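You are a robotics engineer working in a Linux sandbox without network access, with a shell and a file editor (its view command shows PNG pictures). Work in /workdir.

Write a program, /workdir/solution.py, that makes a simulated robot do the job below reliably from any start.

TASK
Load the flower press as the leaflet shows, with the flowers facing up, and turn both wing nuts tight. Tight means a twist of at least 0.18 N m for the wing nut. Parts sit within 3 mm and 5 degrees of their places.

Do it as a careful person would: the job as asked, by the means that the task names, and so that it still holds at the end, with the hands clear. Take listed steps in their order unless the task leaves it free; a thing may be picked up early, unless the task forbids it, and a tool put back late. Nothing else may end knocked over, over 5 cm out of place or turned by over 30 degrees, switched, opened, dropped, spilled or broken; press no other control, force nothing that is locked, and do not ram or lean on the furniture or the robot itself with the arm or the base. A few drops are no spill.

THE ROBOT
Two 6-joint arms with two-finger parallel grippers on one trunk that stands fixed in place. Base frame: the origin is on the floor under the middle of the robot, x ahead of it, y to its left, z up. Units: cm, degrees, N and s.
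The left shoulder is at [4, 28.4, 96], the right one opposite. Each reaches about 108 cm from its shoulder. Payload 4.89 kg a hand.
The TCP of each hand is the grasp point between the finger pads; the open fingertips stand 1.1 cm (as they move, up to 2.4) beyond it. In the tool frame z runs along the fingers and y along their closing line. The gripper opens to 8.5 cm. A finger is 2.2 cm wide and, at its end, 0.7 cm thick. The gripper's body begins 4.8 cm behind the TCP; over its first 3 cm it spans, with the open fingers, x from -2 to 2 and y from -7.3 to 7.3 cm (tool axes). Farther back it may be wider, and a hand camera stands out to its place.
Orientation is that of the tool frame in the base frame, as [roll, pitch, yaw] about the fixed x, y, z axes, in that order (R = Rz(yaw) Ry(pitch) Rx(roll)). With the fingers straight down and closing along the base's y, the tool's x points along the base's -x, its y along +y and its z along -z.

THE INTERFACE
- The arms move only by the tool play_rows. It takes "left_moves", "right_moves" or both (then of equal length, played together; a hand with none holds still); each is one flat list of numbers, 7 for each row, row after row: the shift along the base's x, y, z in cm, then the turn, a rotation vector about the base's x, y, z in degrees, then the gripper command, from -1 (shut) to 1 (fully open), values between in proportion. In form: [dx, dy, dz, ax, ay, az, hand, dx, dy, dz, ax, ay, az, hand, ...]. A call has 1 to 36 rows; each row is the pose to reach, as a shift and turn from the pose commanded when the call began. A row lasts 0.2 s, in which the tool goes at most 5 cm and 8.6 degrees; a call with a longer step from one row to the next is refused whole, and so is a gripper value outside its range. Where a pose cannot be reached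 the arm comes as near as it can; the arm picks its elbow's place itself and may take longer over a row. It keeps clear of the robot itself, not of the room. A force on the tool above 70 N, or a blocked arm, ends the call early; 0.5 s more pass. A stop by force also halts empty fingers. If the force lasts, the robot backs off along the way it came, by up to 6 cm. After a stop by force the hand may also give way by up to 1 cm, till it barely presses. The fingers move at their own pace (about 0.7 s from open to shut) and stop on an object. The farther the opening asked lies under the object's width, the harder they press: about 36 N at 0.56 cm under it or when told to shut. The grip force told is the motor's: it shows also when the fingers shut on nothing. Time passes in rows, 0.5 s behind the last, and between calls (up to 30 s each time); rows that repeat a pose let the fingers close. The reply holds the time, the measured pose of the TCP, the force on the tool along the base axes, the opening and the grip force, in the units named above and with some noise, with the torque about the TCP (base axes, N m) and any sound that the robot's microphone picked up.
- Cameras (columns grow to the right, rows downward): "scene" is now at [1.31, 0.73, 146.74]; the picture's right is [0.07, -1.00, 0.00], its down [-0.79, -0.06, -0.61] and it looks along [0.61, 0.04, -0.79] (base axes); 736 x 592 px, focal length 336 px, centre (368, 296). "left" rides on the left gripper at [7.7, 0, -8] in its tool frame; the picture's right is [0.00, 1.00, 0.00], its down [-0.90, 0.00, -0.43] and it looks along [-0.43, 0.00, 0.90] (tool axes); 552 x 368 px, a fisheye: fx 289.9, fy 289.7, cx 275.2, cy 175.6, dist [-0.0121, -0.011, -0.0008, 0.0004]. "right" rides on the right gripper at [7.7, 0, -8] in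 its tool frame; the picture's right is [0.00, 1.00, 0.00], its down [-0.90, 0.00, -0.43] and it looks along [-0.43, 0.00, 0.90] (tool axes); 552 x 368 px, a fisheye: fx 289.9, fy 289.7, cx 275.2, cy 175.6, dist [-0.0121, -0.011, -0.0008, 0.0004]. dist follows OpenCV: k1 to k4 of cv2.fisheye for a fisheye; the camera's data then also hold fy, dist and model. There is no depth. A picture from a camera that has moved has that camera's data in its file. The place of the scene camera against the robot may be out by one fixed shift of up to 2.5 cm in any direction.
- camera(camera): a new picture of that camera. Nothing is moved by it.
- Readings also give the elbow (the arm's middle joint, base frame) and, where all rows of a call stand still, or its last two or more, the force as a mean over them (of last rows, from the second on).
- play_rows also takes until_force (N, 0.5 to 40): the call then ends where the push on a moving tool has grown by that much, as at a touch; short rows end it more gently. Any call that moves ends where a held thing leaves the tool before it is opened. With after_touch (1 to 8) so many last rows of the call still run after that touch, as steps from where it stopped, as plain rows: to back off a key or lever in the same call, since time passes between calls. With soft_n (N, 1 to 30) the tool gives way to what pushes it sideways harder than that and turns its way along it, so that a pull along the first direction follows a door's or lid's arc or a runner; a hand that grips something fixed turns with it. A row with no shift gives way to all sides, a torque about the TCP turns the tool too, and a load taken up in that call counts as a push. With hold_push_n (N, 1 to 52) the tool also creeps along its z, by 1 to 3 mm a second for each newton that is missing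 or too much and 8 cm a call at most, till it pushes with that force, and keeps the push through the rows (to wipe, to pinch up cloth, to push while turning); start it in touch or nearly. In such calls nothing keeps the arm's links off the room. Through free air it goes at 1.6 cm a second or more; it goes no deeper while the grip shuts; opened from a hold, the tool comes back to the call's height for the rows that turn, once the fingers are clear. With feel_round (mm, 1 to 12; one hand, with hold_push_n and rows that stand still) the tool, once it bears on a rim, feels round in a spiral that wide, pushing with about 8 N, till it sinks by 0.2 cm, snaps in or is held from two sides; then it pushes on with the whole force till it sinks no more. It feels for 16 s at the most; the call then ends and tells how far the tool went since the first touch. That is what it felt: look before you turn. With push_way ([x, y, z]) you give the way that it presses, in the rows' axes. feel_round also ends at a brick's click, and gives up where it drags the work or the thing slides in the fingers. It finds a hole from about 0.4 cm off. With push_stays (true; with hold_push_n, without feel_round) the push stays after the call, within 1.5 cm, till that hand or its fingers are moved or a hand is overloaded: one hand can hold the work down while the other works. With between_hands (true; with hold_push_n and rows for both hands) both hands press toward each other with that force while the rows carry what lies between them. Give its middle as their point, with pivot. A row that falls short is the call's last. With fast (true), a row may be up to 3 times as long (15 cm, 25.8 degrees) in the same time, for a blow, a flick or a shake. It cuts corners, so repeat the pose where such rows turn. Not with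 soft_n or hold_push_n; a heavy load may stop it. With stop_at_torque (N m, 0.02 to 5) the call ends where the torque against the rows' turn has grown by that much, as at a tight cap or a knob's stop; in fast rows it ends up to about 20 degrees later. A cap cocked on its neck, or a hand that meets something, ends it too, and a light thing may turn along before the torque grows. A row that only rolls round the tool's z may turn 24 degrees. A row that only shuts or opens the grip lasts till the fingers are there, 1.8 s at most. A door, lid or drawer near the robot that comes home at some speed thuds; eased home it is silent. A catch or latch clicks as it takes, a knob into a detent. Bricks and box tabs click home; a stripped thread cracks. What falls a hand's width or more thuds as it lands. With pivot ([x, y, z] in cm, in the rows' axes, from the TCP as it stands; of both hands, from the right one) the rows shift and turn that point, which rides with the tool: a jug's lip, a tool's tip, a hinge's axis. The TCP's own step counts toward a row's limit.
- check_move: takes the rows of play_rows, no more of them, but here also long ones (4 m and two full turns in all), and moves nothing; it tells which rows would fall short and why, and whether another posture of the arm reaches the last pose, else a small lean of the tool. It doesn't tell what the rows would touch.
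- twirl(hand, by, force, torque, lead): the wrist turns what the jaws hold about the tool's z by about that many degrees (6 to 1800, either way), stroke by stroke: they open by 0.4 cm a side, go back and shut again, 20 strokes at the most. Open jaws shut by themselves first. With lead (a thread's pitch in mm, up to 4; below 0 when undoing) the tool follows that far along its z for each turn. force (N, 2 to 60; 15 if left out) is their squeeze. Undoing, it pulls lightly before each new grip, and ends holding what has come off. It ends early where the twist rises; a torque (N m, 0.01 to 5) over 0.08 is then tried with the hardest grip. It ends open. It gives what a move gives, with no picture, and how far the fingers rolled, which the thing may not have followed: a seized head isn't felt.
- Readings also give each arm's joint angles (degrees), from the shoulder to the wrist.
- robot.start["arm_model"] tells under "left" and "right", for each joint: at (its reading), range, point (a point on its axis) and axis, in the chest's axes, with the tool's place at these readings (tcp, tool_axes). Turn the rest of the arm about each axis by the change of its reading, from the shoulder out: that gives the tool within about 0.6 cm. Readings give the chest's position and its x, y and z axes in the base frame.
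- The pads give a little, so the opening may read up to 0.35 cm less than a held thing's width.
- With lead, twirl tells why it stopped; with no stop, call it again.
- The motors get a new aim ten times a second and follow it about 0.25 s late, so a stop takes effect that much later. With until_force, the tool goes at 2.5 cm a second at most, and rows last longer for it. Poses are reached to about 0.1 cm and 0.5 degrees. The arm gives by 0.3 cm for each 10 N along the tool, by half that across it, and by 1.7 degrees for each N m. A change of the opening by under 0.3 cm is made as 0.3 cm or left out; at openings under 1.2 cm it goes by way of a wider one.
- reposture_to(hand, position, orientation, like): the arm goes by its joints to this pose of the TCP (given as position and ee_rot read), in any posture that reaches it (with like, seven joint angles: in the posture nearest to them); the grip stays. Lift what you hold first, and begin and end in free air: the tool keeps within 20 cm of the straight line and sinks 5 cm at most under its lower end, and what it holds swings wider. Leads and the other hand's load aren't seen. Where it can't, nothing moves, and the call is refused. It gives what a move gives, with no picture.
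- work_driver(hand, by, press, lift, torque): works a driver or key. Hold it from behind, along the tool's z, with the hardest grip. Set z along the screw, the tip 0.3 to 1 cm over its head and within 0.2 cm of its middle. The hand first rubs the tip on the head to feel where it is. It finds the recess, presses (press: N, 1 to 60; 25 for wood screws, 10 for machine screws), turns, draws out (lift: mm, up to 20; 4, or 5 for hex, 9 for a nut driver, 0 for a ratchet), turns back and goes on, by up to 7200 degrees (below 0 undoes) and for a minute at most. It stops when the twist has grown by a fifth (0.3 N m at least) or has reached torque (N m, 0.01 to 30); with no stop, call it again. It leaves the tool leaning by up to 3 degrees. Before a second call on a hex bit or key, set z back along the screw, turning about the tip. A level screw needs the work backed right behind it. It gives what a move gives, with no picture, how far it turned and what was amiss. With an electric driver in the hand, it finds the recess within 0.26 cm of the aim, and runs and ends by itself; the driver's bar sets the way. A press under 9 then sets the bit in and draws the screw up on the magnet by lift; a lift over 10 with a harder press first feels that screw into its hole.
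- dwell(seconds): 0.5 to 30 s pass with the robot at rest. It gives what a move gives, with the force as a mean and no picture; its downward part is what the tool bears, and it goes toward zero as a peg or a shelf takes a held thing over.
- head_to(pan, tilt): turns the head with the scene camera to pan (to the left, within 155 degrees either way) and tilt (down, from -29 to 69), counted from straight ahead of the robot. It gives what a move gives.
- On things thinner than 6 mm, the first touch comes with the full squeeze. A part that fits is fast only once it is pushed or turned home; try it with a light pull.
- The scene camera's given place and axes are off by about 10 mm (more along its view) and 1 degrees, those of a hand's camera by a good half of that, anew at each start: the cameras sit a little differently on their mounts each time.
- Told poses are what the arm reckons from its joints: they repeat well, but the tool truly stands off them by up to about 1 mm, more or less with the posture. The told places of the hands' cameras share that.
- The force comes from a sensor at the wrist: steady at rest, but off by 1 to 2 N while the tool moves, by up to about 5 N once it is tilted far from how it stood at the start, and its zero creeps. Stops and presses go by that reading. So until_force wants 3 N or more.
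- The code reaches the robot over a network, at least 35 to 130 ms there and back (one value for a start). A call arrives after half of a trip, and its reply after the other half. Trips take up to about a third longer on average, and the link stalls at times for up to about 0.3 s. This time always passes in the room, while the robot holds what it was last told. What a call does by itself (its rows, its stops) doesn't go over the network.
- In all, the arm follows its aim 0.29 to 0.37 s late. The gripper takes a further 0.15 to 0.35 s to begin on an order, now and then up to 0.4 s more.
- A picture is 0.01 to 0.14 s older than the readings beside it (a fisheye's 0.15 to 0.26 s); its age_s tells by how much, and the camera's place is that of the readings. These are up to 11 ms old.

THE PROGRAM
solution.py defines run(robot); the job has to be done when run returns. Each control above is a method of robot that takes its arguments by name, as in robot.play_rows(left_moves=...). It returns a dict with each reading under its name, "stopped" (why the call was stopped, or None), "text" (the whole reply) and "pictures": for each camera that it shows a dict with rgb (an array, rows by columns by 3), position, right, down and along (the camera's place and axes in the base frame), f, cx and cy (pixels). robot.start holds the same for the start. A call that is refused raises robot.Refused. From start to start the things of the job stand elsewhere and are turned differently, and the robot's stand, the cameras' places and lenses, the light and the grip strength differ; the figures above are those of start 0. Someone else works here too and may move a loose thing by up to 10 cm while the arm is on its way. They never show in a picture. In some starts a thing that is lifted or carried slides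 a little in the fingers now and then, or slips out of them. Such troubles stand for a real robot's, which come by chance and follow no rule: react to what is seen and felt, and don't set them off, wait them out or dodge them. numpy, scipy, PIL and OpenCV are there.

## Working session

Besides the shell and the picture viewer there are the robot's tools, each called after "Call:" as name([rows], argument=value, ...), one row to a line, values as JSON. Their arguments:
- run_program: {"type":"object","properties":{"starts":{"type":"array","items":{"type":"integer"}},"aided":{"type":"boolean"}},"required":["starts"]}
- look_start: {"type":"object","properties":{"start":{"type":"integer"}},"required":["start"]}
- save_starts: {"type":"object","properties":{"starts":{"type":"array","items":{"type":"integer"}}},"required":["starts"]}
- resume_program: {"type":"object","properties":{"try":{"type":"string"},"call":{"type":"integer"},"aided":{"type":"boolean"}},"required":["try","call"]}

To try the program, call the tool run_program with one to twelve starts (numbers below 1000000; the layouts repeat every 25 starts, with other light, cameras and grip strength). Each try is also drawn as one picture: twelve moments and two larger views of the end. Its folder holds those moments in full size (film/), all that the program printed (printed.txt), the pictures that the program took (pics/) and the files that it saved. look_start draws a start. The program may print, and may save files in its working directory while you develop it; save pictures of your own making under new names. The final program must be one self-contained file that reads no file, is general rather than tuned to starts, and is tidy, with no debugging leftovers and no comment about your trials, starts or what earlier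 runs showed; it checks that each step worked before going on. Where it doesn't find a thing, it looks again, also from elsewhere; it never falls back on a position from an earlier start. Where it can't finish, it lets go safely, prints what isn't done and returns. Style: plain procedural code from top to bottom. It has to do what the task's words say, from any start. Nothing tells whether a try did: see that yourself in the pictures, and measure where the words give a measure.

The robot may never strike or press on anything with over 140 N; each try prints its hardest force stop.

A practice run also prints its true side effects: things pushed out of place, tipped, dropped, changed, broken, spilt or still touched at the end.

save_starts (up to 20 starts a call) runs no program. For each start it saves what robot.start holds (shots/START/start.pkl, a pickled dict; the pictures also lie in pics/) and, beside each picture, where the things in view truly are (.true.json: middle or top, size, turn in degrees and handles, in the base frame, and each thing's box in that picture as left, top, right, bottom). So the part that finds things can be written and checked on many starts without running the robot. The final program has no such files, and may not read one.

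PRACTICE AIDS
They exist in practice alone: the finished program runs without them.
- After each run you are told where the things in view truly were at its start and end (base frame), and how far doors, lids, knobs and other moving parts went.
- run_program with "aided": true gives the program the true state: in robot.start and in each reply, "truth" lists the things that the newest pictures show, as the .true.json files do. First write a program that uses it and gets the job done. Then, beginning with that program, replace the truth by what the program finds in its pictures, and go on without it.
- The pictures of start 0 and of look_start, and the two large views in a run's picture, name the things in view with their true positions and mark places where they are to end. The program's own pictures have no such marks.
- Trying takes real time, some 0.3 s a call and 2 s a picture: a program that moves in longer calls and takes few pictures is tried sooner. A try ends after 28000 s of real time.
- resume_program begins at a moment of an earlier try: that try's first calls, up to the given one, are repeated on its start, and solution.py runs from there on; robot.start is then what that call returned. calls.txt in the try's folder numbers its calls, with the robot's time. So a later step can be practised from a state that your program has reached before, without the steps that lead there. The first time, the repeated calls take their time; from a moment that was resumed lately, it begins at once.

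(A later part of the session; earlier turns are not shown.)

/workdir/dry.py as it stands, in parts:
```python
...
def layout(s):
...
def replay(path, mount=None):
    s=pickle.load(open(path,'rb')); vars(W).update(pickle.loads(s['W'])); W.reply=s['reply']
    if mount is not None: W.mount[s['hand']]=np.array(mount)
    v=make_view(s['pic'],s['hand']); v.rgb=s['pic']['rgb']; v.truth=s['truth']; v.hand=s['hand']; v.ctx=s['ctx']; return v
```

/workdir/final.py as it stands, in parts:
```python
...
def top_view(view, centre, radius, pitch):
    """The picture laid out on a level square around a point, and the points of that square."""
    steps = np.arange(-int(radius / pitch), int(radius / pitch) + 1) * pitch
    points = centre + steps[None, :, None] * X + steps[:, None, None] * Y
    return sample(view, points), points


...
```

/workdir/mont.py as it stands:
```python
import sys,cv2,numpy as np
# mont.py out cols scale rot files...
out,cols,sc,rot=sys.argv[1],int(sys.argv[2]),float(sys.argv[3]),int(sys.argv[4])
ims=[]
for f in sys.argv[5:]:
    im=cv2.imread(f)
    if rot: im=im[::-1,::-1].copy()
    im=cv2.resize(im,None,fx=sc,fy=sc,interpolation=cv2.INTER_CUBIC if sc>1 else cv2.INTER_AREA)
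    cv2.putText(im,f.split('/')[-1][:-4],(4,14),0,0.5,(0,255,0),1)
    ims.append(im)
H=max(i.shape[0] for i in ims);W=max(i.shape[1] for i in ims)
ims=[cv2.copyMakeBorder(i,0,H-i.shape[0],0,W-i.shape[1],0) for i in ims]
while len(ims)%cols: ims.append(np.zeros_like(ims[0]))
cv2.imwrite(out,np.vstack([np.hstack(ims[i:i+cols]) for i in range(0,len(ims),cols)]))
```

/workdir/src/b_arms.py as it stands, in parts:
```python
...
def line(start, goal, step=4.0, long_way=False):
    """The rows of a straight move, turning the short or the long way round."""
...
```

View /workdir/m.png

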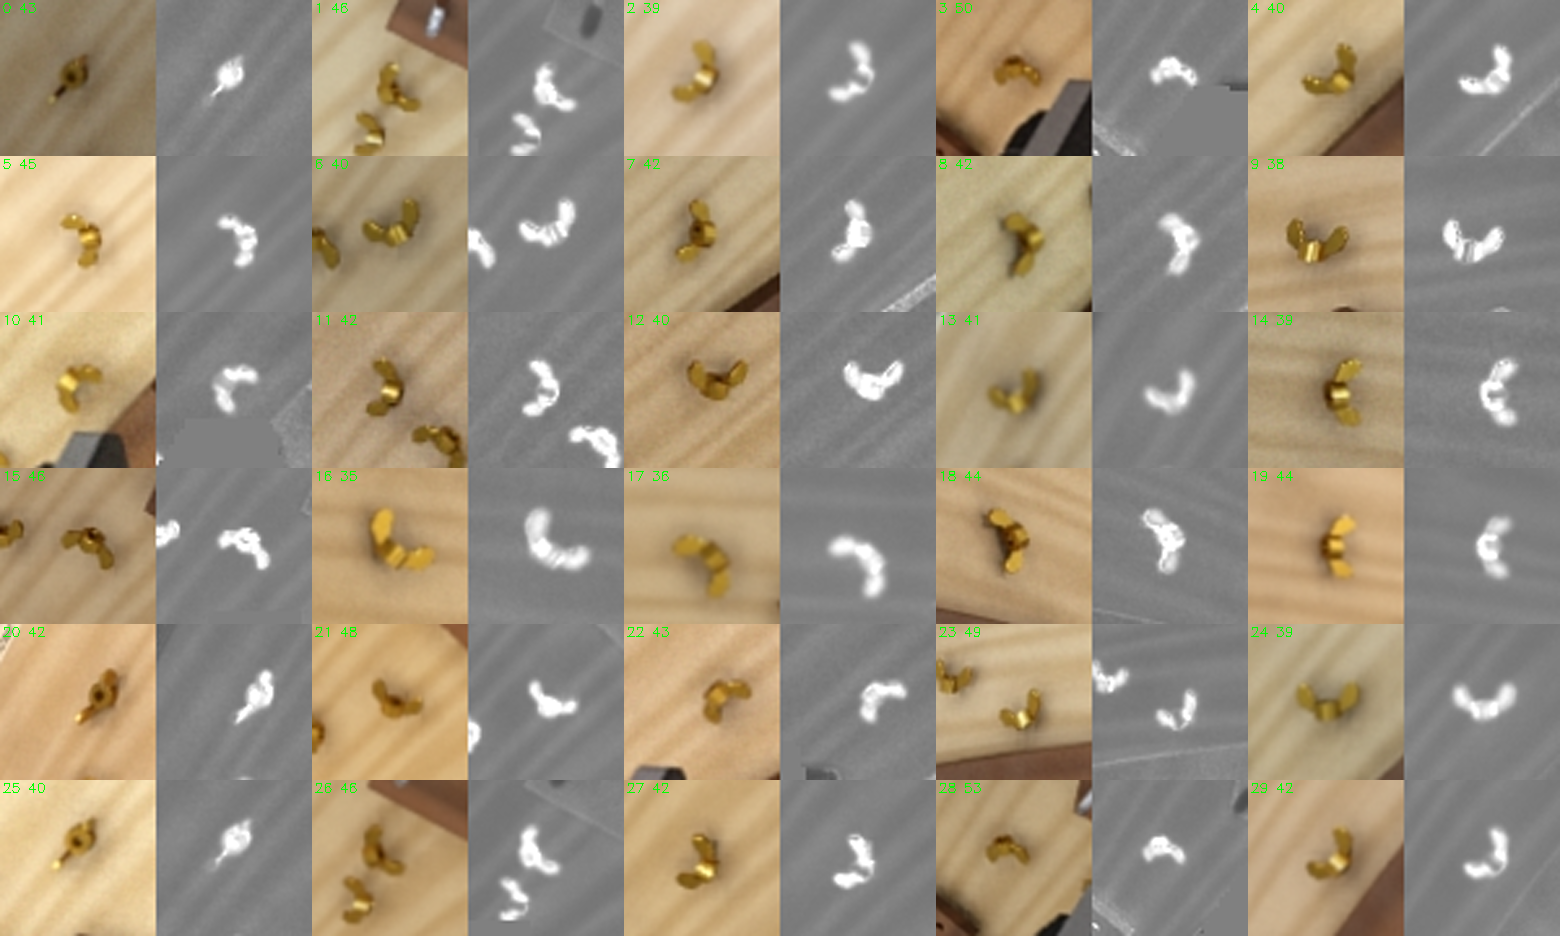

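View /workdir/m2.png

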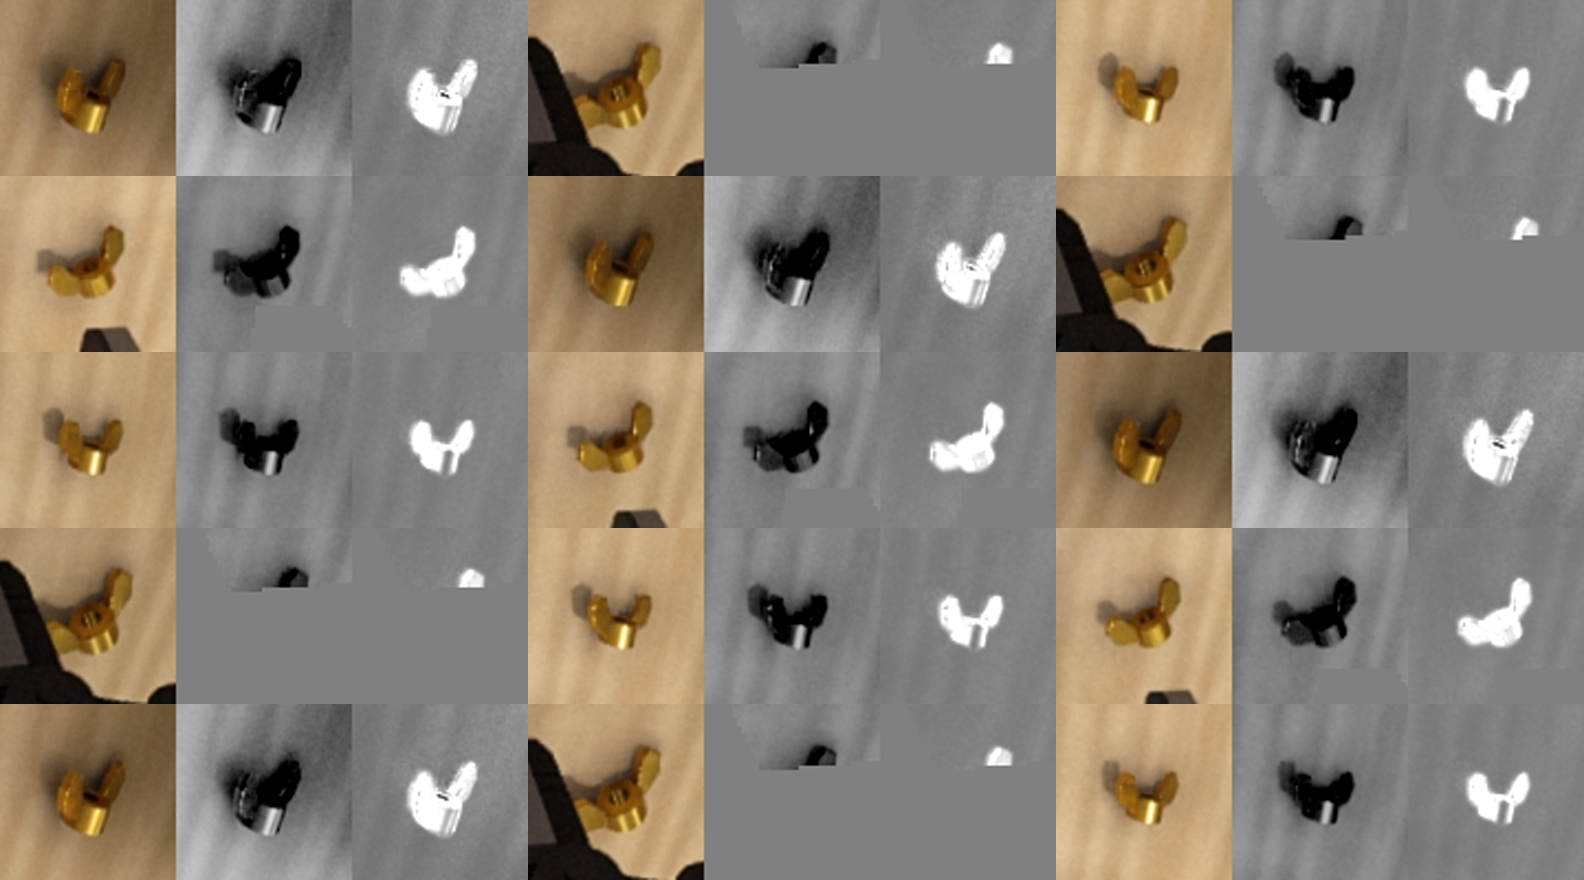

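```bash
cd /workdir; for r in 020 021 022; do echo == $r; awk '/^def run/,0' runs/${r}_start18/solution.py | head -24 | cut -c1-220; done; for r in 020 021; do echo; cut -c1-170 runs/${r}_start18/printed.txt | head -36; done
```

```text
== 020
def run(robot):
    init(robot); h='right'
    move(h,w=0,extra=3); tr(h,'nut','base')
    for i in range(8):
        move(h,R=turn(UP,-4)*S.cmd[h][1],extra=4); tr(h,'nut','base')
    print('push')
    move(h,hold_push_n=20,extra=8); tr(h,'nut','base')
    for i in range(10):
        move(h,R=turn(UP,-4)*S.cmd[h][1],extra=4,hold_push_n=20); tr(h,'nut','base')
        if abs(S.last[h+'_ft_torque'][2])>0.7: break
    snap(h,'t')
== 021
def run(robot):
    init(robot); h='right'
    move('left',w=0,extra=6); print(S.last['left_gripper_force'],S.last['left_gripper_width'])
    move(h,w=4.8,extra=3)
    at(h,[48.95,-30,81.85],down(154),[0,0,tip(0.5)]); 
    move(h,w=0,extra=6); tr(h,'nut','base'); snap(h,'t0')
    move(h,hold_push_n=20,extra=8); tr(h,'nut','base'); snap(h,'t1')
    for i in range(24):
        move(h,R=turn(UP,-6)*S.cmd[h][1],extra=4,hold_push_n=20); tr(h,'nut','base')
        if abs(S.last[h+'_ft_torque'][2])>0.7: break
    snap(h,'t2')
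    move(h,S.cmd[h][0]+[0,0,0.1],extra=4); tr(h,'nut','base')
    for i in range(4):
        move(h,R=turn(UP,-3)*S.cmd[h][1],extra=4); tr(h,'nut','base')
== 022
def run(robot):
    init(robot); h='right'
    for k,(x,y) in enumerate([(32,-60.5),(32,-68.5)]):
        R=down(0); L=[0,0,tip(2.2)-0.2]
        at(h,[x,y,84],R,L,w=4)
        at(h,[x,y,75.8],R,L); snap(h,f'w{k}0')
        move(h,w=1.9,extra=3)
        at(h,[x,y,84],R,L); snap(h,f'w{k}1')
        b=np.array([48.95,(-30,-46)[k]])
        at(h,[*b,84],R,L)
        for j,o in enumerate((0.1,0.17,0.25)):
            c=b+o*np.eye(2)[k]
            at(h,[*c,81.7],R,L); tr(h,'washer')
            at(h,[*c,80.7],R,L,step=0.1,until_force=3); tr(h,'washer'); snap(h,f'w{k}2{j}')
        move(h,w=3.0,extra=3); tr(h,'washer')
        move(h,S.cmd[h][0]+[0,0,4]); snap(h,f'w{k}3'); tr(h,'washer','base')

[48.96, -30.0, 83.43] 132.8 F [0.2, 0.3, 0.6] T -0.07 1.39 17.2  press b [48.9, -38.0, 78.2] -90.0 wing nu [48.9, -30.0, 81.6] -26.0
[48.97, -30.0, 83.43] 129.1 F [1.0, -0.9, 1.0] T 0.1 1.39 17.4  press b [48.9, -38.0, 78.2] -90.0 wing nu [48.9, -30.0, 81.6] -27.0
[48.97, -30.0, 83.43] 125.0 F [1.6, -0.3, 0.9] T 0.1 1.39 17.8  press b [48.9, -38.0, 78.2] -90.0 wing nu [48.9, -30.0, 81.6] -30.0
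[48.98, -30.0, 83.43] 121.2 F [0.9, 0.0, 1.0] T 0.12 1.39 17.6  press b [48.9, -38.0, 78.2] -90.0 wing nu [48.9, -30.0, 81.6] -34.0
[48.98, -30.01, 83.43] 117.3 F [1.5, -0.5, 0.4] T 0.14 1.39 18.2  press b [48.9, -38.0, 78.2] -90.0 wing nu [48.9, -30.0, 81.6] -37.0
[48.98, -30.01, 83.43] 113.2 F [0.0, 0.2, 1.0] T 0.18 1.39 18.2  press b [48.9, -38.0, 78.2] -90.0 wing nu [48.9, -30.0, 81.6] -41.0
[48.99, -30.01, 83.43] 109.4 F [1.3, -0.2, 1.1] T 0.18 1.45 18.4  press b [48.9, -38.0, 78.2] -90.0 wing nu [48.9, -30.0, 81.6] -44.0
[49.0, -30.01, 83.43] 105.2 F [1.6, -0.3, 0.5] T 0.17 1.45 18.8  press b [48.4, -38.0, 78.2] -94.0 wing nu [48.9, -30.0, 81.6] -48.0
[49.0, -30.0, 83.43] 101.5 F [0.6, 0.8, 1.0] T 0.18 1.45 18.7  press b [47.9, -37.9, 78.2] -98.0 wing nu [48.9, -30.0, 81.6] -52.0
push
[49.02, -29.99, 83.07] 101.3 F [-1.1, -1.7, 18.6] T 0.07 1.39 18.0  press b [47.9, -37.9, 78.2] -98.0 wing nu [49.0, -30.0, 81.5] -53.0
[49.03, -29.99, 83.07] 97.2 F [0.1, 1.4, 18.8] T 0.09 1.39 17.8  press b [47.9, -37.9, 78.2] -98.0 wing nu [49.0, -30.0, 81.5] -58.0
[49.04, -29.99, 83.07] 93.1 F [0.5, 0.8, 18.7] T 0.1 1.39 17.7  press b [47.9, -37.9, 78.2] -98.0 wing nu [49.0, -30.0, 81.5] -62.0
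[49.05, -29.98, 83.06] 89.0 F [0.3, 0.3, 18.9] T 0.11 1.39 17.9  press b [47.9, -37.9, 78.2] -98.0 wing nu [49.0, -30.0, 81.5] -66.0
[49.05, -29.99, 83.06] 85.3 F [-0.2, 0.3, 21.6] T 0.14 1.39 17.7  press b [47.9, -37.9, 78.2] -98.0 wing nu [49.0, -30.0, 81.5] -70.0
[49.06, -29.99, 83.06] 81.3 F [0.5, 1.0, 19.1] T 0.12 1.39 17.7  press b [47.9, -37.9, 78.2] -98.0 wing nu [49.0, -30.0, 81.5] -74.0
[49.05, -29.99, 83.06] 77.1 F [0.9, 0.8, 21.9] T 0.12 1.39 17.8  press b [47.9, -37.9, 78.2] -98.0 wing nu [49.0, -30.0, 81.5] -78.0
[49.07, -29.99, 83.06] 73.2 F [0.4, 0.9, 19.4] T 0.12 1.39 17.6  press b [47.9, -37.9, 78.2] -98.0 wing nu [49.0, -30.0, 81.5] -82.0
[49.08, -30.0, 83.06] 69.0 F [0.2, 1.1, 19.5] T 0.13 1.39 17.7  press b [47.9, -37.9, 78.2] -98.0 wing nu [49.0, -30.0, 81.5] -86.0
[49.08, -30.0, 83.06] 65.1 F [0.7, 0.6, 19.3] T 0.12 1.39 17.6  press b [47.9, -37.9, 78.2] -98.0 wing nu [49.0, -30.0, 81.5] -90.0
[49.07, -30.01, 83.05] 61.1 F [0.4, 0.8, 21.4] T 0.11 1.39 17.2  press b [47.9, -37.9, 78.2] -98.0 wing nu [49.0, -30.0, 81.5] -94.0

15.3 0.0
[48.96, -29.99, 84.22] -25.7 F [1.5, -0.7, 0.4] T -0.07 0.32 24.7  press b [48.9, -38.0, 78.2] -90.0 wing nu [48.9, -30.0, 81.6] -26.0 
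[48.99, -29.98, 84.07] -25.7 F [-4.1, -0.6, 21.2] T -0.06 0.32 24.7  press b [48.9, -38.0, 78.2] -90.0 wing nu [48.9, -30.0, 81.6] -26.0 
[49.01, -29.98, 84.06] -31.3 F [-2.0, 2.3, 18.7] T 0.15 0.32 24.5  press b [48.9, -38.0, 78.2] -90.0 wing nu [49.0, -30.0, 81.6] -31.0 
[49.03, -29.98, 84.05] -37.5 F [-0.3, 0.7, 18.2] T 0.19 0.32 24.0  press b [48.9, -38.0, 78.2] -90.0 wing nu [49.0, -30.0, 81.6] -37.0 
[49.04, -29.97, 84.04] -43.2 F [-1.0, 0.1, 20.4] T 0.25 0.36 24.3  press b [48.9, -38.0, 78.2] -90.0 wing nu [49.0, -30.0, 81.6] -42.0 
[49.05, -29.97, 83.99] -49.1 F [-1.8, -0.1, 20.5] T 0.31 0.36 24.6  press b [49.0, -38.0, 78.2] -90.0 wing nu [49.0, -30.0, 81.6] -48.0 
[49.06, -29.97, 83.97] -55.1 F [-0.8, -0.4, 19.2] T 0.37 0.36 25.0  press b [49.0, -38.0, 78.2] -91.0 wing nu [49.0, -30.0, 81.6] -54.0 
[49.08, -29.96, 83.95] -60.8 F [-0.2, 0.6, 20.1] T 0.42 0.36 25.0  press b [49.0, -38.0, 78.2] -91.0 wing nu [49.0, -30.0, 81.6] -60.0 
[49.1, -29.97, 83.94] -66.8 F [-0.3, -0.8, 18.1] T 0.47 0.41 24.6  press b [49.0, -38.0, 78.2] -91.0 wing nu [49.1, -30.0, 81.6] -65.0 
[49.11, -29.99, 83.94] -73.0 F [-1.1, -0.3, 20.8] T 0.44 0.41 24.8  press b [49.0, -38.0, 78.2] -91.0 wing nu [49.1, -30.0, 81.5] -71.0 
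[49.12, -29.98, 83.94] -78.7 F [2.0, -1.4, 20.2] T 0.45 0.41 24.6  press b [48.9, -38.0, 78.2] -91.0 wing nu [49.1, -30.0, 81.5] -76.0 
[49.12, -29.96, 83.94] -84.7 F [1.5, -1.0, 19.9] T 0.47 0.44 25.7  press b [48.9, -38.0, 78.2] -92.0 wing nu [49.1, -30.0, 81.5] -81.0 
[49.12, -29.96, 83.94] -90.8 F [1.1, -1.3, 19.9] T 0.5 0.48 26.2  press b [48.8, -38.0, 78.2] -92.0 wing nu [49.1, -30.0, 81.5] -86.0 
[49.14, -29.97, 83.94] -96.5 F [0.5, 0.3, 20.3] T 0.53 0.56 26.7  press b [48.8, -38.0, 78.2] -92.0 wing nu [49.1, -30.0, 81.5] -91.0 
[49.14, -29.98, 83.95] -102.8 F [0.9, -1.0, 20.5] T 0.63 0.71 28.8  press b [48.7, -38.0, 78.2] -93.0 wing nu [49.1, -30.0, 81.5] -92.0 
[49.11, -29.89, 83.97] -108.4 F [1.1, 3.8, 20.2] T 0.62 0.8 28.8  press b [48.1, -37.9, 78.2] -97.0 wing nu [49.0, -29.9, 81.5] -96.0 
[49.12, -29.94, 83.98] -114.6 F [-0.2, 0.2, 18.0] T 0.56 1.04 28.7  press b [48.1, -37.9, 78.2] -97.0 wing nu [49.0, -29.9, 81.5] -97.0 
[49.09, -29.91, 83.97] -120.4 F [2.2, 3.4, 20.7] T 0.69 1.09 28.7  press b [47.4, -37.7, 78.2] -102.0 wing nu [49.0, -29.9, 81.5] -102.0 
[49.1, -29.84, 83.97] -126.5 F [-1.1, 4.1, 20.1] T 0.63 1.16 28.7  press b [46.8, -37.5, 78.2] -106.0 wing nu [49.0, -29.8, 81.5] -106.0 
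[49.08, -29.87, 83.97] -132.4 F [-0.6, 3.6, 18.1] T 0.64 1.21 28.7  press b [46.2, -37.3, 78.2] -111.0 wing nu [49.0, -29.8, 81.5] -111.0 
[49.08, -29.88, 83.95] -138.4 F [-2.8, 1.0, 20.2] T 0.68 1.24 29.3  press b [46.1, -37.3, 78.2] -111.0 wing nu [49.0, -29.8, 81.5] -115.0 
[49.02, -29.9, 83.94] -144.3 F [0.3, 1.4, 20.0] T 0.65 1.28 28.9  press b [45.5, -37.1, 78.2] -116.0 wing nu [49.0, -29.9, 81.5] -121.0 
[49.13, -29.87, 83.94] -150.4 F [1.3, 1.5, 19.8] T 0.64 1.24 29.0  press b [44.8, -36.6, 78.1] -122.0 wing nu [49.1, -29.8, 81.5] -128.0 
[49.09, -29.89, 83.94] -156.4 F [-0.7, 1.9, 20.5] T 0.57 1.24 28.6  press b [44.1, -36.1, 78.1] -128.0 wing nu [49.0, -29.8, 81.5] -134.0 
[49.06, -29.92, 83.92] -162.6 F [-3.6, 0.8, 20.7] T 0.65 1.24 28.8  press b [43.5, -35.6, 78.1] -134.0 wing nu [49.0, -29.9, 81.5] -140.0 
[49.12, -29.88, 83.95] -168.3 F [1.0, 1.2, 19.6] T 0.6 1.24 29.3  press b [43.0, -35.0, 78.1] -140.0 wing nu [49.1, -29.8, 81.5] -146.0 
[49.12, -29.9, 83.95] -168.4 F [1.5, 1.1, 17.1] T 0.56 1.24 28.8  press b [43.0, -35.0, 78.1] -140.0 wing nu [49.1, -29.9, 81.5] -146.0 
[49.07, -29.92, 83.95] -171.7 F [1.1, 1.8, 17.9] T 0.62 1.24 28.4  press b [42.6, -34.6, 78.1] -144.0 wing nu [49.0, -29.9, 81.5] -149.0 
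[49.08, -29.89, 83.95] -174.6 F [2.0, 2.8, 17.1] T 0.65 1.28 28.9  press b [42.5, -34.4, 78.1] -146.0 wing nu [49.1, -29.9, 81.5] -151.0 
[49.03, -29.91, 83.95] -177.5 F [-0.2, 1.8, 18.1] T 0.59 1.24 29.0  press b [42.1, -33.9, 78.1] -150.0 wing nu [49.0, -29.9, 81.5] -155.0 
[49.07, -29.89, 83.95] 179.5 F [-0.2, 1.6, 18.3] T 0.68 1.28 28.7  press b [42.0, -33.7, 78.1] -152.0 wing nu [49.1, -29.9, 81.5] -157.0 
```

```bash
cd /workdir; cat > t_a.py <<'E'
exec(open('dry.py').read())
layout(18); ims=[]
for n,c in ((50,(52,-64.5,76)),(37,(44,-64.5,76)),(50,(32,-64.5,76))):
    v=replay(f'runs/026_start18/p{n:03d}.pkl'); v.tint=v.rgb[...,::-1].astype(np.float32)
    im,_=top_view(v,np.array(c),10,0.04); im=np.nan_to_num(im).astype(np.uint8).copy()
    for k in range(-10,11):
        p=250+25*k
        cv2.line(im,(p,0),(p,8 if k%5 else 500),(0,255,0),1); cv2.line(im,(0,p),(8 if k%5 else 500,p),(0,255,0),1)
    ims.append(im)
cv2.imwrite('m.png',np.hstack(ims))
E
python t_a.py; ls runs/022_start18/*.png | head -20;  python mont.py m2.png 3 1 0 runs/022_start18/w00.png runs/022_start18/w01.png runs/022_start18/w03.png runs/019_start18/a01.png runs/019_start18/a02.png runs/019_start18/a04.png
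```

```text
runs/022_start18/film.png
runs/022_start18/w00.png
runs/022_start18/w01.png
runs/022_start18/w020.png
runs/022_start18/w021.png
runs/022_start18/w022.png
runs/022_start18/w03.png
runs/022_start18/w10.png
runs/022_start18/w11.png
runs/022_start18/w120.png
runs/022_start18/w121.png
runs/022_start18/w122.png
runs/022_start18/w13.png
```

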